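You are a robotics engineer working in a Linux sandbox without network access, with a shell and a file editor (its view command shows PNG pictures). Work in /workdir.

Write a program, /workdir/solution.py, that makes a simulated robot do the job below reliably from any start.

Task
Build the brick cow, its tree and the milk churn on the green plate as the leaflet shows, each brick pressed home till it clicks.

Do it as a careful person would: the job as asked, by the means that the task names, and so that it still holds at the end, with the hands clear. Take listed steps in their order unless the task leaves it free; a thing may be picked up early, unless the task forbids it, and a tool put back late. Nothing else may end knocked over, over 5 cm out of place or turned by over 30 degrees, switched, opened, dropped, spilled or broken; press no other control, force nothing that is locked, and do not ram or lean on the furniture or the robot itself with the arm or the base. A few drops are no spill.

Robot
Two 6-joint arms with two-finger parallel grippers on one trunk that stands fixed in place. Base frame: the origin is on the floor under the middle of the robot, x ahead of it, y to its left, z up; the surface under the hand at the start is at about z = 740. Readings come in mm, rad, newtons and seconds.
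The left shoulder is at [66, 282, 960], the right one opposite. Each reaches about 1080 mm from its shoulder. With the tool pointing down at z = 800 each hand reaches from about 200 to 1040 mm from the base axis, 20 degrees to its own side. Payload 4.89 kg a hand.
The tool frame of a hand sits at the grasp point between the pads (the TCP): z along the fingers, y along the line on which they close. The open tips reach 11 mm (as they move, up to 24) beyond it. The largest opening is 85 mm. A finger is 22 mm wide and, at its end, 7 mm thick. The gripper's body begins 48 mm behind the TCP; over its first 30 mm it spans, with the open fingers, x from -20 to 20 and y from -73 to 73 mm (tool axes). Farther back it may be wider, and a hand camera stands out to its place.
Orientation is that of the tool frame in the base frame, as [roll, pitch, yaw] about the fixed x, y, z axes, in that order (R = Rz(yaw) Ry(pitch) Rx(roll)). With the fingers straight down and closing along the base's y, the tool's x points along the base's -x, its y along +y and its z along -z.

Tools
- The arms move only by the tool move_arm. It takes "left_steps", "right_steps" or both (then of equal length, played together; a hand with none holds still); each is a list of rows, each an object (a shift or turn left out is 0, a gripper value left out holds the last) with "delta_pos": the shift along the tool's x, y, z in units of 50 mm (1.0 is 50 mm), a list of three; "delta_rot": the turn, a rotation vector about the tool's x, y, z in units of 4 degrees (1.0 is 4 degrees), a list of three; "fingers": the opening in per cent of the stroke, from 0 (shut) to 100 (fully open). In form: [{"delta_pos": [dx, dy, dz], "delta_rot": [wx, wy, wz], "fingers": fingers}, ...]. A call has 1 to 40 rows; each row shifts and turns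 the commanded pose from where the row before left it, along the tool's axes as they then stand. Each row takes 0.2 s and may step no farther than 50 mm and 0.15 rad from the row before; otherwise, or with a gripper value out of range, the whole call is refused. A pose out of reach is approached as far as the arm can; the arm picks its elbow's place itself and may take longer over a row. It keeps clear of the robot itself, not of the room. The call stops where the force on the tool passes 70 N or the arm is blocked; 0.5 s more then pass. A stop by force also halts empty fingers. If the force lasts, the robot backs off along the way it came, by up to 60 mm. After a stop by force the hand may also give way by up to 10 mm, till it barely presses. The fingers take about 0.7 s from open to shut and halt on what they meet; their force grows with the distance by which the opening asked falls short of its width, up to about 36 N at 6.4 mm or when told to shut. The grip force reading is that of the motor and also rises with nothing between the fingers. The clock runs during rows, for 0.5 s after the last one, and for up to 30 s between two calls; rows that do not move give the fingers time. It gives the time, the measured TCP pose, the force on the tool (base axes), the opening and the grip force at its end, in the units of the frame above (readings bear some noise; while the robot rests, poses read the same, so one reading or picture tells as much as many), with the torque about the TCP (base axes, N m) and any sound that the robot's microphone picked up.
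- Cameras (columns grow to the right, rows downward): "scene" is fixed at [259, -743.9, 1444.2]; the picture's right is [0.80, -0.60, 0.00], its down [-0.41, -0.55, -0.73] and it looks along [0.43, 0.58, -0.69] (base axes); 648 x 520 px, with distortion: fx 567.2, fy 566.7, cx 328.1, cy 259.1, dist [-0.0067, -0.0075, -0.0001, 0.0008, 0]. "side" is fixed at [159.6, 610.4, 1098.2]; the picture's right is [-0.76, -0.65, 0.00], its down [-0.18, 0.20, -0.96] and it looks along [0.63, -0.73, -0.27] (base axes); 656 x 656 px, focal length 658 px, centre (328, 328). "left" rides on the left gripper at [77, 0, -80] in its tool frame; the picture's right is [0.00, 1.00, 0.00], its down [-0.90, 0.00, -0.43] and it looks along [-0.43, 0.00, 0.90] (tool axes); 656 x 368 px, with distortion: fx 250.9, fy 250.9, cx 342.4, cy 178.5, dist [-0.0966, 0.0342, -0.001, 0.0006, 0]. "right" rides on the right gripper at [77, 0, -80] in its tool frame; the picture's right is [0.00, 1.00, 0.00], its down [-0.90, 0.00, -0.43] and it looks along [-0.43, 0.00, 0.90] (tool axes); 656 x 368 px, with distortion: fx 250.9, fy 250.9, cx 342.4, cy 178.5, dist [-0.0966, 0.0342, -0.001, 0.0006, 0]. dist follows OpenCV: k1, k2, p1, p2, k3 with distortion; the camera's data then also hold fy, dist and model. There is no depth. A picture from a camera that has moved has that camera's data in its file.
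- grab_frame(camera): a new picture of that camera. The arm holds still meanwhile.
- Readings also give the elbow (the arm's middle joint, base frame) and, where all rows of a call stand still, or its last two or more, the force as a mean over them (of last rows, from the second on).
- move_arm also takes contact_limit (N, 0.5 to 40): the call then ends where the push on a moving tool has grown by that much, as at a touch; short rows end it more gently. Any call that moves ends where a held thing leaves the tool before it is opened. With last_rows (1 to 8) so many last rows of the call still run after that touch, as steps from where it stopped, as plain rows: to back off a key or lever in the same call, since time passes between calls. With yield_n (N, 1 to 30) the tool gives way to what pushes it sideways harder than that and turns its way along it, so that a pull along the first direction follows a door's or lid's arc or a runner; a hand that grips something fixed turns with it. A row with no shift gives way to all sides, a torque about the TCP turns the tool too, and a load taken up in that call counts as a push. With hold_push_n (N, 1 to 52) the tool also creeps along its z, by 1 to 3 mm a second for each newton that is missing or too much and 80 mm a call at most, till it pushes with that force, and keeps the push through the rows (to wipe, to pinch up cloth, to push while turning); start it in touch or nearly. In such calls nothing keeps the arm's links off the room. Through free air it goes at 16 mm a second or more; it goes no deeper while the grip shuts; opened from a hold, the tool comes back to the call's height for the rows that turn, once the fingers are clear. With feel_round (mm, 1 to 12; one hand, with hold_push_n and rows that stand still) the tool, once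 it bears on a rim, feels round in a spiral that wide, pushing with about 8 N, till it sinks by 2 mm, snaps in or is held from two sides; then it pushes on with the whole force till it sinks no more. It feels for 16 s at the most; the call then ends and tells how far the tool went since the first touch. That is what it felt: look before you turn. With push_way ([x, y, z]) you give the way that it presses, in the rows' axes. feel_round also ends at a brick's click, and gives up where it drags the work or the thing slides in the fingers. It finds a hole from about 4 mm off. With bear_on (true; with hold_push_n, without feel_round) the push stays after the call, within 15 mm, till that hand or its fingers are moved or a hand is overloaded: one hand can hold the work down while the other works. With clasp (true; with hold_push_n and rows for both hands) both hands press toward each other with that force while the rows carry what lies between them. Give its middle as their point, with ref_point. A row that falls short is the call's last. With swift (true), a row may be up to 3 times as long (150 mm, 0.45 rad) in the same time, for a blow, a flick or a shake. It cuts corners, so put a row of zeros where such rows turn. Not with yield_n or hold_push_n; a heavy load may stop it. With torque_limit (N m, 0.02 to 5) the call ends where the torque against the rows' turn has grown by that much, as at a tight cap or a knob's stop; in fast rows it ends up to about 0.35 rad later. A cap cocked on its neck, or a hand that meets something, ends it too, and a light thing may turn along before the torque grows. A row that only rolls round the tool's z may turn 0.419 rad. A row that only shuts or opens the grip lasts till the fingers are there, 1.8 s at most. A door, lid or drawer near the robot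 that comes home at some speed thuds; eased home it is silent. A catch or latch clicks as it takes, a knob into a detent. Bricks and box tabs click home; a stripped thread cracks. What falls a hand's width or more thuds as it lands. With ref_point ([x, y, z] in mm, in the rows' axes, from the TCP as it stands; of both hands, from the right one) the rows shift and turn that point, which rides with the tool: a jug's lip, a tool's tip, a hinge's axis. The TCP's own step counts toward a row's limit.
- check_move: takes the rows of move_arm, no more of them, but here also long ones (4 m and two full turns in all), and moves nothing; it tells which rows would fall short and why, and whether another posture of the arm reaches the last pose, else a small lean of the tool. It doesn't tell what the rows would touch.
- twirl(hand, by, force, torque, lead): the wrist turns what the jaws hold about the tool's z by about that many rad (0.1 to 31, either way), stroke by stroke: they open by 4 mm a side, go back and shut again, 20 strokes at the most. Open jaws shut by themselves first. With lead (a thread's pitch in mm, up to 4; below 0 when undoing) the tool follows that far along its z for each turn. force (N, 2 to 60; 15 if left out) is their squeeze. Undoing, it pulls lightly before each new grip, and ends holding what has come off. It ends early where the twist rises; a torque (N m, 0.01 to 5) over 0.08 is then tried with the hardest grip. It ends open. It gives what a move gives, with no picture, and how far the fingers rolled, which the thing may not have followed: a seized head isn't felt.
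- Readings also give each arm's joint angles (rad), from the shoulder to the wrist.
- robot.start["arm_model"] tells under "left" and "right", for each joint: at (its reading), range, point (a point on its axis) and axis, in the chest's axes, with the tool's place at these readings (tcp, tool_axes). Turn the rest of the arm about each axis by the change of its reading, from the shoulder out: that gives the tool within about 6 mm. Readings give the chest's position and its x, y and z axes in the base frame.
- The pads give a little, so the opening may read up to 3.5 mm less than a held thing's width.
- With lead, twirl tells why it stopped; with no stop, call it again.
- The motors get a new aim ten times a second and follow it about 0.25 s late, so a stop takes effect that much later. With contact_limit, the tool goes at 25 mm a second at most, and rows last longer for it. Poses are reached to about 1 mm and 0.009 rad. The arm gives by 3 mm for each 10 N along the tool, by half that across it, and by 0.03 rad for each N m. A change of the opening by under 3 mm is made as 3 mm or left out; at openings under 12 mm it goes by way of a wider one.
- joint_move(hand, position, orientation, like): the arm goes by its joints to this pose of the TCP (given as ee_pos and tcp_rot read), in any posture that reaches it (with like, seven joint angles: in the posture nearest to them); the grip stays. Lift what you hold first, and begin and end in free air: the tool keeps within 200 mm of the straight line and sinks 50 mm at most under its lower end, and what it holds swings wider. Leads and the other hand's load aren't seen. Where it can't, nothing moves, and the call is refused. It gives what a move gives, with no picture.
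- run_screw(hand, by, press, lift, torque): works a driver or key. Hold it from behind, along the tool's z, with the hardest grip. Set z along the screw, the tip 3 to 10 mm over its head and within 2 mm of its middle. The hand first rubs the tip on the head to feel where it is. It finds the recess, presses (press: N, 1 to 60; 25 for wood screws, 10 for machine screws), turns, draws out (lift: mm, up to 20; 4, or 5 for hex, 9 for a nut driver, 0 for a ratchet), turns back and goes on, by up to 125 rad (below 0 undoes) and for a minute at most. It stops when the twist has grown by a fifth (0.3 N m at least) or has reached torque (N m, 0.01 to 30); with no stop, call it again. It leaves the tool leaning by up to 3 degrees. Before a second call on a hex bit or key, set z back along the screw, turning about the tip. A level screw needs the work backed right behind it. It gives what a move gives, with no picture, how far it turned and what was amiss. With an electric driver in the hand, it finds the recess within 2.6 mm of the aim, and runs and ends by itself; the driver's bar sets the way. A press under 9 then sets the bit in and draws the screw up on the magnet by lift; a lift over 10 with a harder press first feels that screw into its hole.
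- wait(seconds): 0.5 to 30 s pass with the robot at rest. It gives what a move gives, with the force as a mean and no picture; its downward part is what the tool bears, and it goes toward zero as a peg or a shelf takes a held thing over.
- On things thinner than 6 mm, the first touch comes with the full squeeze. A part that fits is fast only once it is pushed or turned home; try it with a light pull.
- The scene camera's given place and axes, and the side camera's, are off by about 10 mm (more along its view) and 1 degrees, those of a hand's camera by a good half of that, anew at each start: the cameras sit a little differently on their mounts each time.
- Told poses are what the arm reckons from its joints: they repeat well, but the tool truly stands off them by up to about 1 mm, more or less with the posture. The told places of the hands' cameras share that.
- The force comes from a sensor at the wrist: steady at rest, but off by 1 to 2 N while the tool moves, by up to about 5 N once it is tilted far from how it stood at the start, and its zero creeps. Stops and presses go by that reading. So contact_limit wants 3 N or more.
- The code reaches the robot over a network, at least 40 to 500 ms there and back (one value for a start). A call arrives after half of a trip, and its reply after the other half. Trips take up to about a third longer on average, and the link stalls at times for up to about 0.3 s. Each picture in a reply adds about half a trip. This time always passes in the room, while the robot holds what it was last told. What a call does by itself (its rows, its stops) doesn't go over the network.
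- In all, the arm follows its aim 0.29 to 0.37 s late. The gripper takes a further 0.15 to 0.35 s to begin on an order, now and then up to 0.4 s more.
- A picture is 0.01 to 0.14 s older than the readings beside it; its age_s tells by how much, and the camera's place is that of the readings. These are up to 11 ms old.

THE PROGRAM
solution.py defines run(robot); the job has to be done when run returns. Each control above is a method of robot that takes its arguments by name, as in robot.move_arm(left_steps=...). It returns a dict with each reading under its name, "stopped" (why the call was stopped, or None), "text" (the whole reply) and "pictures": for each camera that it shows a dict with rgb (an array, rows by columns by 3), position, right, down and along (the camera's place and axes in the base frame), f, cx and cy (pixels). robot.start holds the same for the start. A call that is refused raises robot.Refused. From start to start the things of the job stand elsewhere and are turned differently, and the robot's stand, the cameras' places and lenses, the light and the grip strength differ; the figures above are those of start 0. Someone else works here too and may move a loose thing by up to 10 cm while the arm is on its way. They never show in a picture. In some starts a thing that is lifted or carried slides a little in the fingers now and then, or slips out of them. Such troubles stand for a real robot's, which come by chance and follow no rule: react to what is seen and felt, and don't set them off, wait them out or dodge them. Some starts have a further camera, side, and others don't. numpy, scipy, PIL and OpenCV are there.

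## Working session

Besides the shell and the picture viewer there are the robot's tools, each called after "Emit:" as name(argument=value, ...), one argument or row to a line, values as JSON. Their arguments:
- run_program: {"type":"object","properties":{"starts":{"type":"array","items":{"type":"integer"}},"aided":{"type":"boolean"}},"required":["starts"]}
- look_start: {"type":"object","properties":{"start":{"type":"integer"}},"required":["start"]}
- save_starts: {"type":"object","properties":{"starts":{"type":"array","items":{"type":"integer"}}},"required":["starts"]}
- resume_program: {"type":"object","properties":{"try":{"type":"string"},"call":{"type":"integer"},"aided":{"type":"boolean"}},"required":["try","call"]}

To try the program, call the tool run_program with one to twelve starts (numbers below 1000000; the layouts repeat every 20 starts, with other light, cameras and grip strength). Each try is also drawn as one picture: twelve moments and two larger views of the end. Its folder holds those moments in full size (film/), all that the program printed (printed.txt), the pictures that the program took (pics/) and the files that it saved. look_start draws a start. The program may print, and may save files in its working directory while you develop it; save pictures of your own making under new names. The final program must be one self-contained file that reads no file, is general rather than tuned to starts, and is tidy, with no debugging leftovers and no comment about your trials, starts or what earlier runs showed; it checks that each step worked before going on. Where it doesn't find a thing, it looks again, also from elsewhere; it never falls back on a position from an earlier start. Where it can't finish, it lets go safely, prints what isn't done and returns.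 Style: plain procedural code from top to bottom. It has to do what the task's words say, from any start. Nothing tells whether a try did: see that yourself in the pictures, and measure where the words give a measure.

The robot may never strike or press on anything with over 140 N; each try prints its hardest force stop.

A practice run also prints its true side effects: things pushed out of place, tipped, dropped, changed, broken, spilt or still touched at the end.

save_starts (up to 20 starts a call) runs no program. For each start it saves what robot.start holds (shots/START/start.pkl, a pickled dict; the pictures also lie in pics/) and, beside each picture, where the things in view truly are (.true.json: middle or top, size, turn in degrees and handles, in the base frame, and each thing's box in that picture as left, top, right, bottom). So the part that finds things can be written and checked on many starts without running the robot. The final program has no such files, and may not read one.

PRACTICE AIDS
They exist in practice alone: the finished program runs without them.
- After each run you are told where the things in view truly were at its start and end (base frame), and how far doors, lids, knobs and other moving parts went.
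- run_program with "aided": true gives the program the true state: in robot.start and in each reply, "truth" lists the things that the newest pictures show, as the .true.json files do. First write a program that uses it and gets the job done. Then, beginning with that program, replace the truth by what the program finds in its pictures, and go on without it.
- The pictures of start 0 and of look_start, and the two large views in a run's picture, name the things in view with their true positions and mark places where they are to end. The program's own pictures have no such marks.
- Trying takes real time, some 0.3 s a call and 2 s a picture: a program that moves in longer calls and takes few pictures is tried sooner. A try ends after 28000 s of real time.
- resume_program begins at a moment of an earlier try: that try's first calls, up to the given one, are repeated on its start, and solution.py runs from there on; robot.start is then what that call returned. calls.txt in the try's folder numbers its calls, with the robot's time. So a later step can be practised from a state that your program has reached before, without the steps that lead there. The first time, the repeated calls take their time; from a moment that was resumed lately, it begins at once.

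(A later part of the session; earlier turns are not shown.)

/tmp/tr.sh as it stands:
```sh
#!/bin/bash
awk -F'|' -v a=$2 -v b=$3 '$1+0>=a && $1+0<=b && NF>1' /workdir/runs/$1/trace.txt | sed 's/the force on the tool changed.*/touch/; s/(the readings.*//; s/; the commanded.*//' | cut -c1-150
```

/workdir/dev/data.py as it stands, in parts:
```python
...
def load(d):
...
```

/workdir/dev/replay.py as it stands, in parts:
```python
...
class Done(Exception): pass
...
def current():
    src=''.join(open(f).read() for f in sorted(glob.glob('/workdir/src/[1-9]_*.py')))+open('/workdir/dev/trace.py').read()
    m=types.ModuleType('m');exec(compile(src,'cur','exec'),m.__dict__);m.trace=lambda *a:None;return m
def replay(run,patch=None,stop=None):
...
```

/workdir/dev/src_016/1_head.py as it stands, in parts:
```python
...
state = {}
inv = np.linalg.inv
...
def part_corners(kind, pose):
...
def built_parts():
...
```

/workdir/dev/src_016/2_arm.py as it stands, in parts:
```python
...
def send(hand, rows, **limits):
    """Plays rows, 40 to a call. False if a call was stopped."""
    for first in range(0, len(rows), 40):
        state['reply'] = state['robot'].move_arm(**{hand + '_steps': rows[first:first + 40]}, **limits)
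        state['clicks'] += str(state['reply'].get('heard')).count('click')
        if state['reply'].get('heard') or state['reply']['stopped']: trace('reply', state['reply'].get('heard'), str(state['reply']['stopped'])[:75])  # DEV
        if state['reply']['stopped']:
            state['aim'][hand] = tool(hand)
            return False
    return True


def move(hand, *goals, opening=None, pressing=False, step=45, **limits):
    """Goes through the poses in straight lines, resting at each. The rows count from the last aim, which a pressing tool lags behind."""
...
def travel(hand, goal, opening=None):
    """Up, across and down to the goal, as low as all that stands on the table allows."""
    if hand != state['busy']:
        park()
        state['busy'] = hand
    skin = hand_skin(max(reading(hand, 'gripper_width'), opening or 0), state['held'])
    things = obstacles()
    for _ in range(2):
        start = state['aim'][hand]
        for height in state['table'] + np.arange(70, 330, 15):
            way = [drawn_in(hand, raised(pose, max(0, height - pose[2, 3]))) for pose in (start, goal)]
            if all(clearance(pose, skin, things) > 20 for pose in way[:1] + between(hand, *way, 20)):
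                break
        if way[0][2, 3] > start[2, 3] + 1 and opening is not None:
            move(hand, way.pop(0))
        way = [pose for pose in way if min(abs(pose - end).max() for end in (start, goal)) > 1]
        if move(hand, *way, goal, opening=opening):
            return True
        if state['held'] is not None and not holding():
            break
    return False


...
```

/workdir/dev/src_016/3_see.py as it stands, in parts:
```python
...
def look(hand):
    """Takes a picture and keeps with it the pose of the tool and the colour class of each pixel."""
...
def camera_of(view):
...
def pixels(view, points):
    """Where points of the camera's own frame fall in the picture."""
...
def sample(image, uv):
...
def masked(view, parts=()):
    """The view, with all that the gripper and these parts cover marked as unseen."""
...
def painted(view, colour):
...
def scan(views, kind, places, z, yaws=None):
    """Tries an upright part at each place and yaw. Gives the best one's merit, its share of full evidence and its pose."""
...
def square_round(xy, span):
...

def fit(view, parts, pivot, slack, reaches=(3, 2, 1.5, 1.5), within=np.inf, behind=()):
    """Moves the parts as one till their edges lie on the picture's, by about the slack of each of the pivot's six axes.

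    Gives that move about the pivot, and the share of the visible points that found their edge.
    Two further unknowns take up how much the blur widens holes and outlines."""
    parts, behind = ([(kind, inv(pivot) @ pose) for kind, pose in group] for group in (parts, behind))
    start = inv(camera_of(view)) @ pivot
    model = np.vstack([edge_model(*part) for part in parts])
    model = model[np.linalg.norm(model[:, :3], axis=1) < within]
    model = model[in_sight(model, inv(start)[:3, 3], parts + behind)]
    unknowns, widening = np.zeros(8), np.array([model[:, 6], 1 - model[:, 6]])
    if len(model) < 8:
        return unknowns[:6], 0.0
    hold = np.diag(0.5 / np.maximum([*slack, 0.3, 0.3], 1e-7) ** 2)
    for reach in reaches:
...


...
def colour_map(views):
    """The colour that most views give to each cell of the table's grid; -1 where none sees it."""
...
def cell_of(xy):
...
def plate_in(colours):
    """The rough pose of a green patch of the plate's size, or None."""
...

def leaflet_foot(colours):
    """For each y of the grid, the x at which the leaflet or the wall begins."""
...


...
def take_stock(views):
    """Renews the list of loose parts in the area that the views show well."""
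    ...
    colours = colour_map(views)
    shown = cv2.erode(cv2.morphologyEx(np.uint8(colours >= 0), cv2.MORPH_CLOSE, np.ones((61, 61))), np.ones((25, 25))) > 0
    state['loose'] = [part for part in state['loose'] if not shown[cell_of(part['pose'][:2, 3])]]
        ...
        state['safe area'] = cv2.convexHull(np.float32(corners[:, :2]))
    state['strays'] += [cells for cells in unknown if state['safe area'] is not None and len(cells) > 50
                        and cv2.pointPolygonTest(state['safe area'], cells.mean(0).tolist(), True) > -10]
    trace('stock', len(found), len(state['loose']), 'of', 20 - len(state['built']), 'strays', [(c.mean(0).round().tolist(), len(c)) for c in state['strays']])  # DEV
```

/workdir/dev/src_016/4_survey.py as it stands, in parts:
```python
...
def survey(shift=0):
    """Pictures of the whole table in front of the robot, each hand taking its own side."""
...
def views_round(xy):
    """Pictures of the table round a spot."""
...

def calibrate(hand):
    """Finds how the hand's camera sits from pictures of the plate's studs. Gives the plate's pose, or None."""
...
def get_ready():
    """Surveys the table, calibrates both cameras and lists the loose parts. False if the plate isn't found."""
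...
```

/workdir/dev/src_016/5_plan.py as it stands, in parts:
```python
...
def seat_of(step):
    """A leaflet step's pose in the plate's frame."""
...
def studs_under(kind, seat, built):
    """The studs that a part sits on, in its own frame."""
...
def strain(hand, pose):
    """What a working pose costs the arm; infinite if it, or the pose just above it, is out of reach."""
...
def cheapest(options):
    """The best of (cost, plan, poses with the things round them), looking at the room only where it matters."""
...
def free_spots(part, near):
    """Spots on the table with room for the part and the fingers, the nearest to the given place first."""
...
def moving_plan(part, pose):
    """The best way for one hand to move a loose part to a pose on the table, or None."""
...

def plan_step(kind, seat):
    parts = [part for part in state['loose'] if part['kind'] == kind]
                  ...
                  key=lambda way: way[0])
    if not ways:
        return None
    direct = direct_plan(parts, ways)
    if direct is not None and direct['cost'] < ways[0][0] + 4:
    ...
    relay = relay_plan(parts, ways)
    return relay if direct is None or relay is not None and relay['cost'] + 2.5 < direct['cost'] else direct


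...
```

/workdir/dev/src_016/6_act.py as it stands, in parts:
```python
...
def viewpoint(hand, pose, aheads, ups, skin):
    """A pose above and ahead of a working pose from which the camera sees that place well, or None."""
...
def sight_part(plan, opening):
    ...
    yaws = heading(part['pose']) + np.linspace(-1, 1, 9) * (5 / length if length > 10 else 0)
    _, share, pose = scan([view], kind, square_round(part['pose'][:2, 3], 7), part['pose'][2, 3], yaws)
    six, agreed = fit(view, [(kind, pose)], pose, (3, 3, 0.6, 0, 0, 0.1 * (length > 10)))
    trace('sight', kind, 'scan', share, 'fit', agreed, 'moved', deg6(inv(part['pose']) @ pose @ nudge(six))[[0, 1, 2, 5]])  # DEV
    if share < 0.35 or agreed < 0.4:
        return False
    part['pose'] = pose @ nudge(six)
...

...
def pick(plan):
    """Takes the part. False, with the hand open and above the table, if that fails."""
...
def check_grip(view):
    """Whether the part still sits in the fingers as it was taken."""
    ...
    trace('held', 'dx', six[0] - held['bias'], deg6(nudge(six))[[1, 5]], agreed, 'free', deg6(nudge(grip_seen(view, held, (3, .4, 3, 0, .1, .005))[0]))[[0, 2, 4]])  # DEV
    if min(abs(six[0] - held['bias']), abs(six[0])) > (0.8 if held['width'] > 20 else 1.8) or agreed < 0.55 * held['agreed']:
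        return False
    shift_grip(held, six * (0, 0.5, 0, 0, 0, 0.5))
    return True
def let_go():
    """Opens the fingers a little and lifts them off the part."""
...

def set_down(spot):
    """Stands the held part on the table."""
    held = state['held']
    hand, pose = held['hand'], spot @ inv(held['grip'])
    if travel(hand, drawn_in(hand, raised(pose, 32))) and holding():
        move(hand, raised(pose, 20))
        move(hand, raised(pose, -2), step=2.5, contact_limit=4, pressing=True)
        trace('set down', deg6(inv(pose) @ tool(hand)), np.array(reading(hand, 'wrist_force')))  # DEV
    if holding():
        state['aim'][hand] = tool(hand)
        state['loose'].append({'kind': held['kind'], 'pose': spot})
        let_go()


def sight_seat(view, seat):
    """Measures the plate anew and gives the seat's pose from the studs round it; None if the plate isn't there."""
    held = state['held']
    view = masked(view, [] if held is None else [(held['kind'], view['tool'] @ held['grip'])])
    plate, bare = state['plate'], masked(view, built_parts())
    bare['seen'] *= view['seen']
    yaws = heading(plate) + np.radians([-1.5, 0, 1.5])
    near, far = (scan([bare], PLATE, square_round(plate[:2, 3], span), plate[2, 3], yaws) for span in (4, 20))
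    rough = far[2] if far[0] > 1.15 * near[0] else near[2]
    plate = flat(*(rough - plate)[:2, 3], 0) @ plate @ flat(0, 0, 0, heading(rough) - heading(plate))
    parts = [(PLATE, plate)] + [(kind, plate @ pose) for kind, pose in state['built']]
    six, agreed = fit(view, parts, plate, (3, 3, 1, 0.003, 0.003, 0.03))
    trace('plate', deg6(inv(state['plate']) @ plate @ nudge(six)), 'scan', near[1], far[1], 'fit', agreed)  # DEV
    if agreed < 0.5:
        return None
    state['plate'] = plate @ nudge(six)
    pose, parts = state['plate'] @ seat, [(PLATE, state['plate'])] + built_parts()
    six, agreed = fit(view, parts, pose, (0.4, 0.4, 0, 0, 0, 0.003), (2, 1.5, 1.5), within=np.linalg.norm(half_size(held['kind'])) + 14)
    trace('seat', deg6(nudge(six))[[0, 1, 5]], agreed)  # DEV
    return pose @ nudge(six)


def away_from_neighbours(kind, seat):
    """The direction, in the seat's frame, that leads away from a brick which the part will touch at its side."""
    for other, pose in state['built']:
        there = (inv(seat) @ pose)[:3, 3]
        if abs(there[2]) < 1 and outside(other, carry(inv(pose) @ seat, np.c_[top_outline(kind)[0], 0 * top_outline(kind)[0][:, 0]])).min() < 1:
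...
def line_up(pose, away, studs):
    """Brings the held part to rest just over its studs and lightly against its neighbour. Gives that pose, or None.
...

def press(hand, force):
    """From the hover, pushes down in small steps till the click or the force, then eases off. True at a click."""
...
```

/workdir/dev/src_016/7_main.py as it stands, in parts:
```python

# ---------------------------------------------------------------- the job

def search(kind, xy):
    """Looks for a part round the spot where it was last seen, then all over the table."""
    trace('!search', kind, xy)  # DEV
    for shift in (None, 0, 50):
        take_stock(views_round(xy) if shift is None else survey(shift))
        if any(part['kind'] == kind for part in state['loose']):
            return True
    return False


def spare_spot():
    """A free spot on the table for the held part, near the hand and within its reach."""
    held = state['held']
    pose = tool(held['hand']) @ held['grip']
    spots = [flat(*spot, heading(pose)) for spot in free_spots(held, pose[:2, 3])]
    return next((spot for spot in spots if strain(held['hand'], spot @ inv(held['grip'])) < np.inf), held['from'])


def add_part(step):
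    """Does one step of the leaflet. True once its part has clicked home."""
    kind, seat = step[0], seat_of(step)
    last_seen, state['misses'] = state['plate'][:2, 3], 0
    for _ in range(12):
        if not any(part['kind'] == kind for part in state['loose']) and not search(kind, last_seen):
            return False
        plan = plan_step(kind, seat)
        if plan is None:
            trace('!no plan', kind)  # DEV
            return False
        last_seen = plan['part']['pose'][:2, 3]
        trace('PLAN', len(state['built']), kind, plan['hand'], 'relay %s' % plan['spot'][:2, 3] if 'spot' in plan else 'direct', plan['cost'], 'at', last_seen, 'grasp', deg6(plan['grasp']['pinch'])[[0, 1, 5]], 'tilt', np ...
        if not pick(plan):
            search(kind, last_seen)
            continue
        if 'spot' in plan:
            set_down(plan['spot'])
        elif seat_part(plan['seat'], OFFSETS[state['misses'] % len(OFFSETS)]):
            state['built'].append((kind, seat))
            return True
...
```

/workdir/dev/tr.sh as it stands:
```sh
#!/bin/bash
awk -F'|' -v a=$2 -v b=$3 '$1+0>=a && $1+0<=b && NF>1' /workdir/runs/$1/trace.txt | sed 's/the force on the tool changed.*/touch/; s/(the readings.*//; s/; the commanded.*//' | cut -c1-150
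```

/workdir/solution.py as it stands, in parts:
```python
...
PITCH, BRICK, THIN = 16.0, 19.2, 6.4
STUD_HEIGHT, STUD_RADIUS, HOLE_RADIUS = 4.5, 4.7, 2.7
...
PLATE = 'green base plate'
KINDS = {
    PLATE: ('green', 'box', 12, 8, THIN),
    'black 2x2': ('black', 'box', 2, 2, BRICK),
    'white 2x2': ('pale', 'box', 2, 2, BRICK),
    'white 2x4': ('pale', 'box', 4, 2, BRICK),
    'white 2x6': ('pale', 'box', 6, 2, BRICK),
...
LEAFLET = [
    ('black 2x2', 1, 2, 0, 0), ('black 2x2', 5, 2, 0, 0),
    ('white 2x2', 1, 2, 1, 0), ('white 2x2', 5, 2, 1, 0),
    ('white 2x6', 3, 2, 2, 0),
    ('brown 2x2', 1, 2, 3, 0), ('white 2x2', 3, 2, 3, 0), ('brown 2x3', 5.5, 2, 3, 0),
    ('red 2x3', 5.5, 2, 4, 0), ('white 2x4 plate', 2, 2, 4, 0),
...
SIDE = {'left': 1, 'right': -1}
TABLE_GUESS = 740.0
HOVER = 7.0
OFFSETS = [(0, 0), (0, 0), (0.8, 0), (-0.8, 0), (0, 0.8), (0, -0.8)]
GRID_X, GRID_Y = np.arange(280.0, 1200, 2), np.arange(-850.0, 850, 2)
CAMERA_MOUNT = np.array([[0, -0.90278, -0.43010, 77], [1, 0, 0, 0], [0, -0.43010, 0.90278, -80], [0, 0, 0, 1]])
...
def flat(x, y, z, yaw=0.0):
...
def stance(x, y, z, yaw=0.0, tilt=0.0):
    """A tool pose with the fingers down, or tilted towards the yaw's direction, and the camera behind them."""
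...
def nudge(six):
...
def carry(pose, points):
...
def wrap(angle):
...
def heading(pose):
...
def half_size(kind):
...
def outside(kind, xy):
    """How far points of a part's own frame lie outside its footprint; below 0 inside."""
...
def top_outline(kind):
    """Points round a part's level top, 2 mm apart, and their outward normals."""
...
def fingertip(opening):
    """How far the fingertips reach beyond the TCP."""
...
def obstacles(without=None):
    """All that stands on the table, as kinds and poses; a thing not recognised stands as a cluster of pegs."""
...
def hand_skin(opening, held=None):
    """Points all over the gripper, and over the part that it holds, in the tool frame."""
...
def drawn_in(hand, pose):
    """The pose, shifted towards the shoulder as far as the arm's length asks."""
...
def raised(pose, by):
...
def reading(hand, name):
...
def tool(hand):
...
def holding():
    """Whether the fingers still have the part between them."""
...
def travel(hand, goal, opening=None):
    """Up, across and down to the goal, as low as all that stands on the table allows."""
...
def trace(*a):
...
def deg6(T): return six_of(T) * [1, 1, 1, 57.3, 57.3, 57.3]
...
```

View /workdir/start0/pics/000_scene.png

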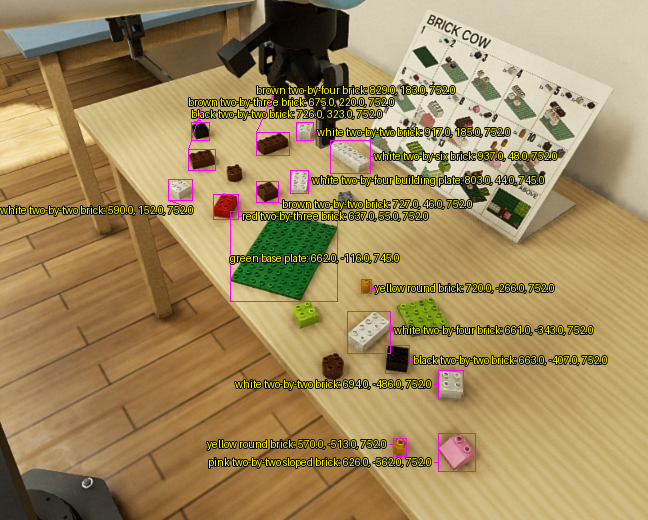

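```bash
cd /workdir && grep -n "pop" runs/016_start11/trace.txt; n=$(grep pop runs/016_start11/trace.txt | head -1 | cut -d'|' -f1); dev/tr.sh 016_start11 $((n-16)) $((n+30)); cat dev/presses.py
```

```text
203:415|657 reply pop None
401|632 sight pink slope scan 0.75 fit 0.91 moved [-0.56 0.29 -0.11 -0.94]
405|639 gripped 31.60 42.50 off [0.10 0.36 0.15 0.28 -0.00 -0.03] seen [0.77 0.11 -0.00] 0.70 free [3.72 -1.51 -4.77]
408|648 held dx 0.20 [0.00 -0.02] 0.86 free [2.22 -1.03 -1.41]
408|648 plate [-0.28 1.03 -0.26 0.01 0.06 0.20] scan 0.17 0.17 fit 0.89
408|648 seat [-0.15 -0.01 0.03] 0.97
411|652 hover [-0.00 -0.26 7.15 0.02 -0.08 0.09] 0.27 0.27
412|653  press 6.00 h 2.58 F 4.50 xy [0.24 -0.03 -0.01 -0.04 -0.04]
413|655  press 8.00 h 2.18 F 9.10 xy [0.04 -0.14 0.05 -0.04 -0.04]
414|656  press 10.00 h 1.98 F 10.90 xy [-0.56 -0.17 0.05 -0.15 -0.04]
415|657 reply pop None
415|657  press 12.00 h -0.62 F 11.10 xy [-0.46 -0.07 0.16 -0.27 -0.04]
416|658  press 14.00 h -0.72 F 14.10 xy [-0.76 -0.08 0.05 -0.04 -0.04]
417|659  press 16.00 h -0.82 F 18.40 xy [-0.76 -0.18 0.05 -0.04 -0.04]
418|661 !no click pink slope
424|669  press 6.00 h 1.02 F -0.50 xy [-0.07 -0.22 -0.05 -0.04 -0.01]
425|670  press 8.00 h -0.88 F -0.40 xy [0.03 -0.22 -0.05 -0.04 -0.01]
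426|672  press 10.00 h -1.08 F 3.60 xy [-0.07 -0.32 0.07 -0.04 -0.07]
427|673  press 12.00 h -1.28 F 7.70 xy [-0.16 -0.43 0.13 0.08 -0.07]
428|674  press 14.00 h -1.38 F 11.90 xy [-0.45 -0.54 0.13 0.08 -0.07]
429|675  press 16.00 h -1.28 F 15.50 xy [-0.47 -0.24 0.24 0.36 -0.01]
430|677  press 18.00 h -1.38 F 17.70 xy [-0.67 -0.25 0.24 0.36 -0.01]
431|678  press 20.00 h -1.58 F 22.00 xy [-1.66 -0.41 0.24 0.36 -0.01]
432|679 reply click None
432|679  press 22.00 h -1.78 F 25.90 xy [-2.05 -0.73 0.24 0.25 -0.01]
434|681 PLAN 13 yellow round right direct 0.39 at [714.00 -402.00] grasp [0.00 0.00 0.00] tilt 0.00
436|687 sight yellow round scan 0.91 fit 0.80 moved [0.22 0.11 -0.23 0.00]
440|693 gripped 15.60 43.00 off [0.14 0.33 -0.16 0.12 0.10 0.24] seen [1.23 0.13 -0.00] 0.55 free [0.89 0.55 -0.22]
443|698 held dx 0.34 [0.10 -0.00] 0.50 free [0.28 1.90 -0.86]
443|698 plate [-1.86 0.43 -0.60 0.09 -0.08 -0.01] scan 0.14 0.14 fit 0.73
443|698 seat [-0.19 -0.25 0.06] 0.37
import sys,re,glob
for d in sorted(sum([glob.glob('/workdir/runs/'+a+'*') for a in sys.argv[1:]],[])):
    print(d.split('/')[-1]); row=None
    for l in open(d+'/trace.txt'):
        w=l.split()
        if len(w)<2: continue
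        if w[1]=='PLAN':
            if row and 'h' in row[1]: print(*row)
            row=[' '.join(w[2:5]).ljust(16)+'t'+w[-1][:-3].ljust(3),'']
        if w[1]=='gripped': row[0]+=' g'+w[3][:2]
        if w[1]=='press': row[1]+=' h%.1f/%d'%(float(w[4]),round(float(w[6])))
        if w[1]=='reply' and row and 'h' in row[1]: row[1]+=' <'+' '.join(x for x in w[2:5] if x!='None')+'>'
    if row: print(*row)
```

```bash
cd /workdir && for s in 2 3 4 5 6 7 8 9 10; do echo S$s; awk '/PLAN 12 pink/{p=1} /PLAN 13/{p=0} p' runs/016_start$s/trace.txt | grep -E "PLAN|press|reply|!" | cut -c1-120; done
```

```text
S2
375|580 PLAN 12 pink slope right direct 3.49 at [520.00 -280.00] grasp [0.00 0.00 180.01] tilt -15.00
389|611  press 6.00 h 2.79 F 4.80 xy [-0.19 -0.12 0.07 0.01 -0.00]
390|612  press 8.00 h 2.39 F 8.70 xy [-0.19 -0.12 0.07 0.07 -0.00]
391|614  press 10.00 h 2.29 F 10.50 xy [-0.10 -0.02 0.07 0.07 -0.00]
392|615 reply click None
392|615  press 12.00 h -0.31 F 9.60 xy [-0.00 -0.01 0.07 0.07 -0.00]
S3
364|519 PLAN 12 pink slope right direct 1.37 at [625.00 -230.00] grasp [0.00 0.00 180.01] tilt 0.00
386|558  press 6.00 h 2.68 F 4.00 xy [0.05 -0.28 -0.07 0.03 -0.08]
387|559  press 8.00 h 2.48 F 6.30 xy [0.05 -0.28 -0.07 0.03 -0.08]
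388|560  press 10.00 h 1.98 F 10.50 xy [0.15 -0.28 -0.07 0.03 -0.08]
389|561 reply click None
389|561  press 12.00 h -0.92 F 9.40 xy [0.14 -0.38 -0.07 0.03 -0.08]
S4
352|495 PLAN 12 pink slope right direct 1.22 at [599.00 -464.00] grasp [0.00 0.00 180.01] tilt 0.00
366|518  press 6.00 h 2.98 F 4.10 xy [0.03 0.36 -0.12 -0.00 0.03]
367|519  press 8.00 h 2.68 F 8.40 xy [0.23 0.56 -0.12 -0.00 0.03]
368|520  press 10.00 h 2.08 F 10.70 xy [0.32 0.67 -0.12 -0.00 0.03]
369|522  press 12.00 h -0.32 F 10.20 xy [0.33 0.37 -0.24 0.11 0.03]
370|523 reply click None
370|523  press 14.00 h -0.42 F 15.30 xy [0.43 0.37 -0.24 -0.00 0.03]
S5
409|642 PLAN 12 pink slope right direct 0.78 at [887.00 -270.00] grasp [0.00 0.00 180.01] tilt 0.00
422|664  press 6.00 h 3.43 F 3.70 xy [-0.30 0.17 -0.03 0.08 -0.01]
423|665  press 8.00 h 2.93 F 6.60 xy [-0.21 0.13 0.09 0.08 -0.01]
424|666  press 10.00 h 2.53 F 10.40 xy [0.10 0.08 0.09 -0.04 -0.01]
425|667  press 12.00 h 0.53 F 9.70 xy [0.01 0.13 0.09 0.08 -0.01]
426|669 reply click None
426|669  press 14.00 h -0.17 F 12.40 xy [0.19 0.03 0.09 -0.04 -0.01]
429|673 !no plan yellow round
S6
361|506 PLAN 12 pink slope right direct 0.93 at [512.00 -535.00] grasp [0.00 0.00 180.01] tilt 0.00
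374|526  press 6.00 h 2.75 F 6.10 xy [0.47 -0.05 -0.08 0.02 -0.08]
375|527  press 8.00 h 2.45 F 8.90 xy [0.57 -0.05 -0.08 0.02 -0.08]
376|528  press 10.00 h 0.05 F 9.20 xy [0.57 -0.05 -0.08 0.02 -0.08]
377|530 reply click None
377|530  press 12.00 h -0.25 F 11.20 xy [0.46 0.15 -0.08 0.14 -0.08]
S7
366|601 PLAN 12 pink slope right direct 0.90 at [572.00 -495.00] grasp [0.00 0.00 180.01] tilt 0.00
380|627  press 6.00 h 3.46 F 4.70 xy [0.05 -0.08 -0.18 -0.07 -0.03]
381|629  press 8.00 h 3.16 F 8.20 xy [0.05 -0.08 -0.18 -0.07 -0.03]
382|630  press 10.00 h 1.06 F 8.80 xy [0.06 0.12 -0.18 -0.07 -0.03]
383|631 reply click None
383|631  press 12.00 h 0.16 F 11.00 xy [0.16 0.11 -0.07 -0.07 -0.03]
S8
355|479 PLAN 12 pink slope right direct 0.95 at [843.00 -386.00] grasp [0.00 0.00 0.00] tilt 0.00
370|501  press 6.00 h 2.28 F 3.30 xy [-0.01 -0.05 0.00 -0.00 -0.05]
371|502  press 8.00 h 1.98 F 6.50 xy [-0.12 0.05 0.00 -0.00 -0.05]
372|503  press 10.00 h 1.58 F 9.50 xy [-0.32 0.15 -0.11 -0.12 -0.05]
373|504 reply click None
373|504  press 12.00 h -1.12 F 9.10 xy [-0.52 0.24 0.00 -0.00 -0.17]
S9
350|614 PLAN 12 pink slope right direct 1.22 at [691.00 -287.00] grasp [0.00 0.00 180.01] tilt 0.00
364|644  press 6.00 h 3.40 F 4.80 xy [-0.34 0.12 0.18 -0.11 -0.04]
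365|646  press 8.00 h 3.10 F 8.20 xy [-0.36 0.22 0.18 -0.11 -0.04]
366|647  press 10.00 h 1.00 F 9.40 xy [-0.39 0.32 0.18 -0.11 -0.04]
367|649 reply click None
367|649  press 12.00 h -0.10 F 10.20 xy [-0.39 0.32 0.18 -0.11 -0.04]
S10
356|538 PLAN 12 pink slope right direct 1.10 at [567.00 -451.00] grasp [0.00 0.00 0.00] tilt 0.00
370|562  press 6.00 h 2.60 F 4.50 xy [-0.31 -0.13 -0.01 -0.02 -0.07]
371|563  press 8.00 h 2.30 F 8.60 xy [-0.31 -0.13 -0.01 -0.02 -0.07]
372|565  press 10.00 h 1.90 F 10.50 xy [-0.45 0.16 -0.01 -0.02 -0.07]
373|566 reply click None
373|566  press 12.00 h -0.50 F 10.60 xy [-0.65 0.13 -0.06 -0.08 -0.06]
```

```bash
cd /workdir && python3 - <<'E'
import pickle,glob,collections
c=collections.Counter()
for d in glob.glob('runs/016_*')+glob.glob('runs/012_*'):
    L=pickle.load(open(d+'/log.pkl','rb'))
    for n,k,r in L:
        c[(n,'heard' in r,str(r.get('heard')))]+=1
print(c)
print([list(r.keys()) for n,k,r in L if n=='grab_frame'][0])
E
grep -h "stock\|search" runs/016_start5/trace.txt; grep -n -B3 -A3 "left the tool" runs/012_start1/trace.txt | cut -c1-160; sed -n 1,12p runs/016_start5/printed.txt
```

```text
Counter({('move_arm', False, 'None'): 6517, ('grab_frame', False, 'None'): 2098, ('move_arm', True, 'click'): 259, ('start', False, 'None'): 16, ('move_arm', True, 'pop'): 2, ('move_arm', True, 'thud'): 2, ('move_arm', True, 'click, pop'): 1, ('move_arm', True, 'pop, click'): 1, ('move_arm', True, 'click, pop, click'): 1, ('move_arm', True, 'pop, click, pop, pop'): 1})
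['stopped', 'taken', 'pictures']
81|106 stock 20 20 of 20 strays []
184|283 !search white 2x6 [700.00 -30.00]
196|295 stock 13 16 of 16 strays [([672.0, -446.0], 85), ([724.0, -449.0], 82), ([791.0, -449.0], 133)]
102-232|322 PLAN 7 brown 2x3 right direct 0.70 at [542.00 -52.00] grasp [-8.00 0.00 180.01] tilt 0.00
103-234|324 sight brown 2x3 scan 0.71 fit 0.96 moved [-0.51 -0.04 -0.29 -1.23]
104-238|330 gripped 31.70 37.20 off [0.28 -0.04 0.27 -0.07 -0.00 0.09] seen [0.16 0.20 -0.23] 0.92 free [-0.04 0.48 -0.39]
105:240|333 reply thud stopped in row 7 (right hand): the held thing left the tool; the commanded pose is now the measured one
106-240|333 !dropped brown 2x3
107-242|337 !search brown 2x3 [722.80 -159.00]
108-254|348 stock 9 13 of 13 strays []
--
175-367|505 PLAN 11 brown 2x4 right direct 0.54 at [591.00 -19.00] grasp [0.00 0.00 0.00] tilt 0.00
176-369|508 sight brown 2x4 scan 0.85 fit 0.99 moved [0.32 0.08 -0.24 0.24]
177-373|513 gripped 31.70 37.60 off [0.07 0.32 -0.38 0.01 -0.08 0.23] seen [0.04 0.22 -0.05] 0.87 free [0.03 0.25 -0.77]
178:375|516 reply thud stopped in row 6 (right hand): the held thing left the tool; the commanded pose is now the measured one
179-375|516 !dropped brown 2x4
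180-377|519 !search brown 2x4 [687.80 -94.00]
181-389|531 stock 9 9 of 9 strays []
184|283 !search white 2x6 [700.00 -30.00]
429|673 !no plan yellow round
Not done: yellow round, yellow round, brown round, grey round, brown round, lime 4x4 plate, lime 2x2
calls 431 real s 398
```

```bash
cd /workdir && python3 - <<'E'
import re
def sub(path, old, new, count=1):
    s=open(path).read()
    assert s.count(old)>=1, (path, old)
    assert count!=1 or s.count(old)==1, (path, old, s.count(old))
    open(path,'w').write(s.replace(old,new))

# ---- arms
sub('src/2_arm.py', """        state['clicks'] += str(state['reply'].get('heard')).count('click')
""", """        for sound in state['heard']:
            state['heard'][sound] += str(state['reply'].get('heard')).count(sound)
""")
sub('src/2_arm.py', """        if move(hand, *way, goal, opening=opening):
""", """        if move(hand, *way, goal, opening=opening, step=45 if state['held'] is None else 25):
""")

# ---- seeing
sub('src/3_see.py', "within=np.inf, behind=()):", "within=np.inf):")
sub('src/3_see.py', "    parts, behind = ([(kind, inv(pivot) @ pose) for kind, pose in group] for group in (parts, behind))\n",
    "    parts = [(kind, inv(pivot) @ pose) for kind, pose in parts]\n")
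sub('src/3_see.py', "inv(start)[:3, 3], parts + behind)]", "inv(start)[:3, 3], parts)]")
E
python3 - <<'E'
import sys;sys.path.insert(0,'/workdir/dev')
from replay import *
import copy
got=[]
def patch(m,f):
    ts=m.take_stock
    def w(views):
        ts(views)
        got.append((views,copy.deepcopy({k:m.state[k] for k in('loose','strays','plate','built','mount','table','foot')})))
        if len(got)==2: raise Done()
    m.take_stock=w
m,f=replay('016_start5',patch)
views,s=got[1]
vs=[m.masked(v,m.built_parts()) for v in views]
c=m.colour_map(vs)
pal=np.array([[90,140,170],[255,255,255],[0,0,0],[20,50,100],[0,0,255],[200,150,255],[0,220,255],[0,255,150],[0,120,0],[60,60,60]],np.uint8)
im=pal[c]
for cells in s['strays']: im[m.cell_of(cells)]=(255,0,255)
im=cv2.resize(im,None,fx=2,fy=2,interpolation=0)
for p in s['loose']:
    q=m.part_corners(p['kind'],p['pose'])[:,:2]
    cv2.polylines(im,[cv2.convexHull(np.int32(np.c_[q[:,1]+850,q[:,0]-280]))],True,(255,0,0),1)
cv2.imwrite('/tmp/a.png',im[100:800,200:1300][::-1,::-1])
E
```

```text
(no output)
```

View /tmp/a.png

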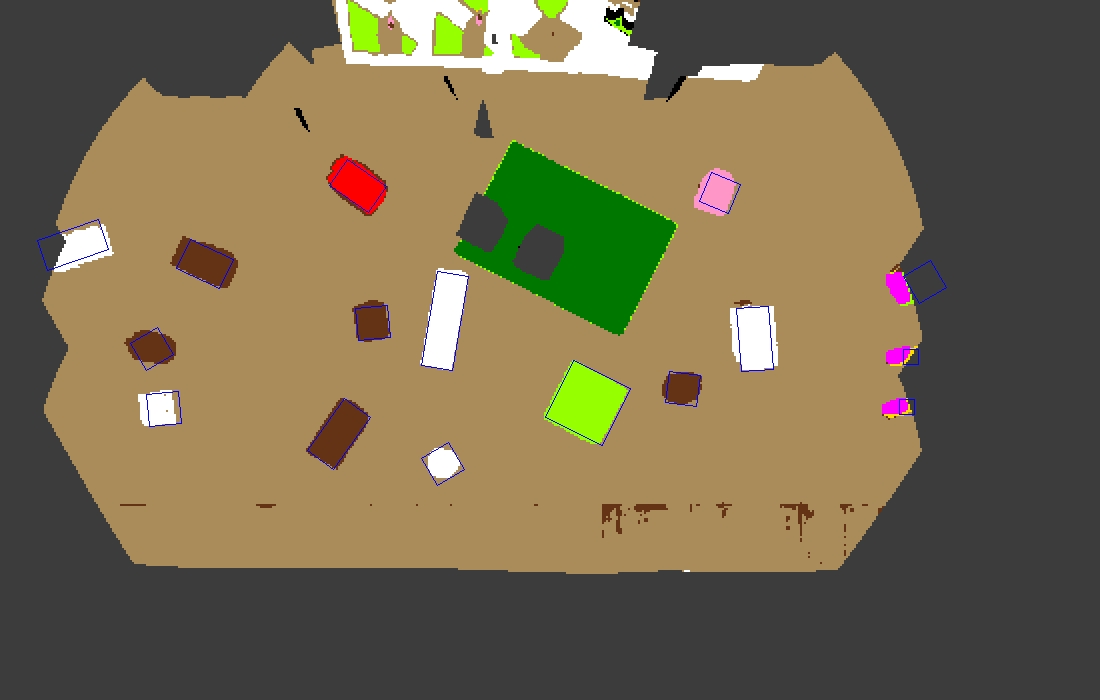

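```bash
cd /workdir && python3 - <<'E'
def sub(path, old, new):
    s=open(path).read()
    assert s.count(old)==1, (path, old, s.count(old))
    open(path,'w').write(s.replace(old,new))

sub('src/3_see.py', """    state['strays'] += [cells for cells in unknown if state['safe area'] is not None and len(cells) > 50
                        and cv2.pointPolygonTest(state['safe area'], cells.mean(0).tolist(), True) > -10]
""", """    for cells in unknown if state['safe area'] is not None else []:
        middle = np.r_[cells.mean(0), state['table']]
        apart = all(outside(part['kind'], carry(inv(part['pose']), middle)) > 18 for part in state['loose'])
        if apart and len(cells) > 50 and cv2.pointPolygonTest(state['safe area'], middle[:2].tolist(), True) > -10:
            state['strays'].append(cells)
""")
sub('src/3_see.py', "np.ones((61, 61))), np.ones((25, 25))) > 0", "np.ones((61, 61))), np.ones((35, 35))) > 0")

sub('src/3_see.py', """def leaflet_foot(colours):""", '''def rim_agrees(view, plate):
    """Whether the plate's green ends where this pose says; the studs alone look the same one stud farther on."""
    points, normals = top_outline(PLATE)
    wrong = 0
    for colour, by in (('table', -9), ('green', 9)):
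        uv = pixels(view, carry(inv(camera_of(view)) @ plate, np.c_[points + by * normals, np.full(len(points), 5)]))[None]
        wrong += ((sample(painted(view, colour), uv) > 0.5) & (sample(view['seen'], uv) > 0.99)).sum()
    trace('rim', wrong)  # DEV
    return wrong < 15


def leaflet_foot(colours):''')

sub('src/4_survey.py', """def calibrate(hand):""", '''def find_plate():
    """Finds the plate again after it has been moved. True if it is found."""
    for shift in (None, 0):
        views = views_round(state['plate'][:2, 3]) if shift is None else survey(shift)
        rough = plate_in(colour_map(views))
        if rough is not None:
            yaw = heading(state['plate']) + wrap(2 * (heading(rough) - heading(state['plate']))) / 2
            state['plate'] = scan(views, PLATE, square_round(rough[:2, 3], 8), state['table'], yaw + np.radians(np.arange(-4, 4.1)))[2]
            trace('!plate found', deg6(state['plate']))  # DEV
            take_stock(views)
            return True
    return False


def calibrate(hand):''')

# ---- planning
sub('src/5_plan.py', """def plan_step(kind, seat):""", '''def clearing_plan(part):
    """The best way to take a close neighbour of the part out of the fingers' way, or None."""
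    others = [other for other in state['loose'] if other is not part]
    gaps = [outside(part['kind'], carry(inv(part['pose']), part_corners(other['kind'], other['pose']))).min() for other in others]
    for gap, other in sorted(zip(gaps, others), key=lambda pair: pair[0]):
        for spot in free_spots(other, other['pose'][:2, 3])[:12] if gap < 30 else []:
            plan = moving_plan(other, flat(*spot, heading(other['pose'])))
            if plan is not None:
                return plan
    return None


def plan_step(kind, seat):''')
sub('src/5_plan.py', """    if not ways:
        return None
    direct""", """    if not (ways and parts):
        return None
    direct""")
sub('src/5_plan.py', """    return relay if direct is None or relay is not None and relay['cost'] + 2.5 < direct['cost'] else direct
""", """    if direct is None:
        return relay or clearing_plan(parts[0])
    return relay if relay is not None and relay['cost'] + 2.5 < direct['cost'] else direct


def pressing_plan(top):
    \"\"\"The best hand and pose for resting the shut fingertips on the studs at this pose, or None.\"\"\"
    things, options = obstacles(), []
    for tilt in (0, 0.2, -0.2, 0.4, -0.4):
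        for yaw in heading(top) + np.arange(4) * np.pi / 2:
            pose = stance(*top[:3, 3], yaw, tilt) @ flat(0, 0, -fingertip(0))
            pose = raised(pose, 11 * abs(np.sin(tilt)))
            for hand in SIDE:
                cost = strain(hand, pose) + 40 * tilt ** 2 + 0.5 * (hand != state['busy'])
                cost += 0.1 * abs(wrap(yaw - heading(state['aim'][hand])))
                options.append((cost, {'hand': hand, 'pose': pose, 'grasp': {'width': 0}}, [(raised(pose, 3), things)]))
    return cheapest(options)
""")

# ---- acting
sub('src/6_act.py', """    _, share, pose = scan([view], kind, square_round(part['pose'][:2, 3], 7), part['pose'][2, 3], yaws)
""", """    _, share, pose = scan([view], kind, square_round(part['pose'][:2, 3], 22), part['pose'][2, 3], yaws)
""")
sub('src/6_act.py', """    if share < 0.35 or agreed < 0.4:
""", """    if share < 0.35 or agreed < 0.4 or np.hypot(*(pose - part['pose'])[:2, 3]) > 9:
""")
sub('src/6_act.py', """    if min(abs(six[0] - held['bias']), abs(six[0])) > (0.8 if held['width'] > 20 else 1.8) or agreed < 0.55 * held['agreed']:
        return False
""", """    shift, share = {'yellow': (1.7, 0.3), 'black': (1.2, 0.6)}.get(KINDS[held['kind']][0], (0.6, 0.6))
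    if min(abs(six[0] - held['bias']), abs(six[0])) > shift or agreed < share * held['agreed']:
        return False
""")
s=open('src/6_act.py').read()
a=s.index('def set_down(spot):'); b=s.index('def away_from_neighbours')
s=s[:a]+'''def set_down(spot):
    """Stands the held part on the table. Where something lies on that spot, it keeps hold."""
    held = state['held']
    hand, pose = held['hand'], spot @ inv(held['grip'])
    if not (travel(hand, drawn_in(hand, raised(pose, 45))) and holding()):
        return
    move(hand, raised(pose, -2), step=4, contact_limit=4, pressing=True)
    trace('set down', deg6(inv(pose) @ tool(hand)), np.array(reading(hand, 'wrist_force')))  # DEV
    state['aim'][hand] = tool(hand)
    if tool(hand)[2, 3] > pose[2, 3] + 10:
        state['strays'].append(square_round(spot[:2, 3], 10))
        move(hand, drawn_in(hand, raised(pose, 45)))
    elif holding():
        state['loose'].append({'kind': held['kind'], 'pose': spot})
        let_go()


def sight_seat(view, seat):
    """Measures the plate anew and gives the seat's pose from the studs round it; None if the plate isn't there."""
    held = state['held']
    view = masked(view, [(held['kind'], view['tool'] @ held['grip'])])
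    plate, bare = state['plate'], masked(view, built_parts())
    bare['seen'] *= view['seen']
    yaws = heading(plate) + np.radians([-1.5, 0, 1.5])
    near, far = (scan([bare], PLATE, square_round(plate[:2, 3], span), plate[2, 3], yaws) for span in (4, 20))
    rough = far[2] if far[0] > 1.15 * near[0] else near[2]
    plate = flat(*(rough - plate)[:2, 3], 0) @ plate @ flat(0, 0, 0, heading(rough) - heading(plate))
    parts = [(PLATE, plate)] + [(kind, plate @ pose) for kind, pose in state['built']]
    six, agreed = fit(view, parts, plate, (3, 3, 1, 0.003, 0.003, 0.03))
    trace('plate', deg6(inv(state['plate']) @ plate @ nudge(six)), 'scan', near[1], far[1], 'fit', agreed)  # DEV
    state['plate lost'] = agreed < 0.5 or not rim_agrees(bare, plate @ nudge(six))
    if state['plate lost']:
        return None
    state['plate'] = plate @ nudge(six)
    pose, parts = state['plate'] @ seat, [(PLATE, state['plate'])] + built_parts()
    six, agreed = fit(view, parts, pose, (0.4, 0.4, 0, 0, 0, 0.003), (2, 1.5, 1.5), within=np.linalg.norm(half_size(held['kind'])) + 14)
    trace('seat', deg6(nudge(six))[[0, 1, 5]], agreed)  # DEV
    return pose @ nudge(six)


'''+s[b:]
a=s.index('def press(hand, force):')
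s=s[:a]+'''def press(hand, force, lean=(0, 0)):
    """From the hover, pushes down in small steps till a sound or the force, then eases off.

    Gives whether it clicked, and the height over the seat at which it bore the full force (else infinity)."""
    idle, start, heard = reading(hand, 'wrist_force')[2], state['aim'][hand], dict(state['heard'])
    zero = np.array(reading(hand, 'wrist_force'))  # DEV
    for depth in np.arange(HOVER - 1, 36, 2):
        moved = move(hand, flat(*np.multiply(lean, min(depth - 5, 8)), -depth) @ start, pressing=True, step=4)
        push, sunk = reading(hand, 'wrist_force')[2] - idle, start[2, 3] - tool(hand)[2, 3]
        trace(' press', depth, 'h', HOVER - sunk, 'F', push, 'side', (np.array(reading(hand, 'wrist_force')) - zero) @ state['plate'][:3, :2], 'xy', (tool(hand) - start)[:3, 3] @ state['plate'][:3, :2])  # DEV
        if state['heard'] != heard or not moved or push > force or sunk > HOVER + 2.5:
            break
    if state['heard']['click'] == heard['click']:
        move(hand, raised(start, -min(sunk, HOVER)), pressing=True)
    if state['heard']['click'] > heard['click']:
        move(hand, raised(start, -max(sunk - 0.3, HOVER - 1)), pressing=True)
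    return state['heard']['click'] > heard['click'], HOVER - sunk if push > force else np.inf


def push_down(top, force, lean=(0, 0)):
    """Presses on the studs at this pose with the shut fingertips. Gives what press gives."""
    plan = pressing_plan(top)
    if plan is None or not travel(plan['hand'], raised(plan['pose'], HOVER + 6), 0):
        return False, np.inf
    hand = plan['hand']
    move(hand, raised(plan['pose'], HOVER))
    result = press(hand, force, lean)
    move(hand, drawn_in(hand, raised(plan['pose'], HOVER + 15)))
    return result


def firm_up():
    """Presses on top of each stack, the newest first, till all joints that were heard to pop have clicked again."""
    for _, foot in [part for part in built_parts() if part[1][2, 3] < state['plate'][2, 3] + BRICK][::-1] * 2:
        if state['heard']['pop'] > state['mended']:
            level = max(pose[2, 3] + KINDS[kind][4] for kind, pose in built_parts() if outside(kind, (inv(pose) @ foot)[:2, 3]) < 0)
            clicks = state['heard']['click']
            push_down(raised(foot, level + STUD_HEIGHT - foot[2, 3]), 30)
            state['mended'] = min(state['mended'] + state['heard']['click'] - clicks, state['heard']['pop'])
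            trace('!firm up', state['heard'], state['mended'])  # DEV


def seat_part(seat, offset):
    """Carries the held part to its seat and presses it home, aiming off by the offset. True once it is home.

    A part that may have entered is never lifted, as the plate would come with it.
    The nose juts out beyond the legs, so its press leans towards them."""
    held = state['held']
    hand, kind = held['hand'], held['kind']
    studs, pose = studs_under(kind, seat, state['built']), state['plate'] @ seat @ inv(held['grip'])
    there = viewpoint(hand, pose, (40, 25, 10, -5), (30, 45, 70, 100, 130), hand_skin(held['width'], held))
    if not (travel(hand, drawn_in(hand, raised(pose, 130)) if there is None else there) and holding()):
        return False
    view, away = look(hand), away_from_neighbours(kind, seat)
    pose = sight_seat(view, seat) if check_grip(view) else None
    if pose is not None:
        pose = line_up(pose @ flat(*held['pinch'][:2, :2] @ offset, 0), away, studs)
    if pose is None:
        return False
    lean = -0.2 * pose[:2, :2] @ away * (KINDS[kind][1] == 'slope')
    clicked, _ = press(hand, 6 + 2.8 * len(studs), lean)
    if clicked or len(studs) > 1:
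        let_go()
        firm_up()
    if clicked:
        return True
    trace('!no click', kind)  # DEV
    state['misses'] += 1
    if len(studs) > 1:
        clicked, height = push_down(pose @ flat(*studs.mean(0)[:2], KINDS[kind][4] + STUD_HEIGHT), 12 + 3.2 * len(studs), lean)
        if clicked or height < 0.5:
            return True
        trace('!no click from above', kind)  # DEV
        state['loose'].append({'kind': kind, 'pose': raised(pose, STUD_HEIGHT)})
    return False
'''
open('src/6_act.py','w').write(s)

open('src/7_main.py','w').write('''

# ---------------------------------------------------------------- the job

def search(kind, xy):
    """Looks for a part round the spot where it was last seen, then all over the table."""
    trace('!search', kind, xy)  # DEV
    for shift in (None, 0, 50):
        take_stock(views_round(xy) if shift is None else survey(shift))
        if any(part['kind'] == kind for part in state['loose']):
            return True
    return False


def spare_spot():
    """A free spot on the table for the held part, near the hand and within its reach."""
    held = state['held']
    pose = tool(held['hand']) @ held['grip']
    spots = [flat(*spot, heading(pose)) for spot in free_spots(held, pose[:2, 3])]
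    return next((spot for spot in spots if strain(held['hand'], spot @ inv(held['grip'])) < np.inf), held['from'])


def put_away(spot):
    """Frees the hand: stands its part on this spot or another. False if the part has slipped out before."""
    for attempt in range(3):
        if holding():
            set_down(spot if attempt == 0 and spot[2, 3] < state['table'] + 3 else spare_spot())
    if state['held'] is None:
        return True
    let_go()
    return False


def add_part(step):
    """Does one step of the leaflet. True once its part is home."""
    kind, seat = step[0], seat_of(step)
    last_seen, state['misses'] = state['plate'][:2, 3], 0
    for _ in range(14):
        plan = plan_step(kind, seat)
        if plan is None:
            trace('!no plan', kind)  # DEV
            if not search(kind, last_seen):
                return False
            state['strays'] = state['strays'] if plan_step(kind, seat) else []
            plan = plan_step(kind, seat)
        if plan is None:
            return False
        last_seen = plan['part']['pose'][:2, 3]
        trace('PLAN', len(state['built']), kind, plan['hand'], 'relay %s' % plan['spot'][:2, 3] if 'spot' in plan else 'direct', plan['cost'], 'at', last_seen, 'grasp', deg6(plan['grasp']['pinch'])[[0, 1, 5]], 'tilt', np.degrees(np.arcsin((inv(plan['grasp']['pinch']) @ plan['grasp']['pose'])[0, 2])))  # DEV
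        if not pick(plan):
            search(kind, last_seen)
            continue
        if 'seat' in plan and seat_part(plan['seat'], OFFSETS[state['misses'] % len(OFFSETS)]):
            state['built'].append((kind, seat))
            firm_up()
            return True
        if 'seat' in plan and holding(): trace('!put back', kind)  # DEV
        if state['held'] is not None and not put_away(plan.get('spot', plan['part']['pose'])):
            trace('!dropped', kind)  # DEV
            last_seen = tool(plan['hand'])[:2, 3]
            search(plan['part']['kind'], last_seen)
        if state.pop('plate lost', False) and not find_plate():
            return False
    return False


def run(robot):
    state.clear()
    state.update({'robot': robot, 'reply': robot.start, 'busy': None, 'held': None, 'skins': {},
                  'heard': {'click': 0, 'pop': 0}, 'mended': 0,
                  'mount': {hand: CAMERA_MOUNT for hand in SIDE}, 'wood': {hand: np.float32([0.17, -0.4, 5.1]) for hand in SIDE},
                  'table': TABLE_GUESS, 'foot': np.full(len(GRID_Y), 2 * GRID_X[-1]), 'safe area': None,
                  'plate': None, 'built': [], 'loose': [], 'strays': []})
    state['aim'] = {hand: tool(hand) for hand in SIDE}
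    home = tool('right')
    try:
        if get_ready():
            state['plate'] = min(state['plate'], state['plate'] @ flat(0, 0, 0, np.pi), key=building_cost)
            for step in LEAFLET:
                if not add_part(step):
                    break
    except robot.Refused as refusal:
        print('The robot refused a move:', refusal)
        state['aim'] = {hand: tool(hand) for hand in SIDE}
        if state['held'] is not None:
            put_away(state['held']['from'])
    travel('right', home)
    undone = [step[0] for step in LEAFLET[len(state['built']):]]
    if state['heard']['pop'] > state['mended']:
        undone.append('a joint that came loose')
    print('Not done: ' + ', '.join(undone) if undone else 'The cow, the tree and the churn are built.')
''')
E
./build.sh dev; python3 -m pyflakes solution.py 2>/dev/null | head
```

```text
1330 solution.py
```

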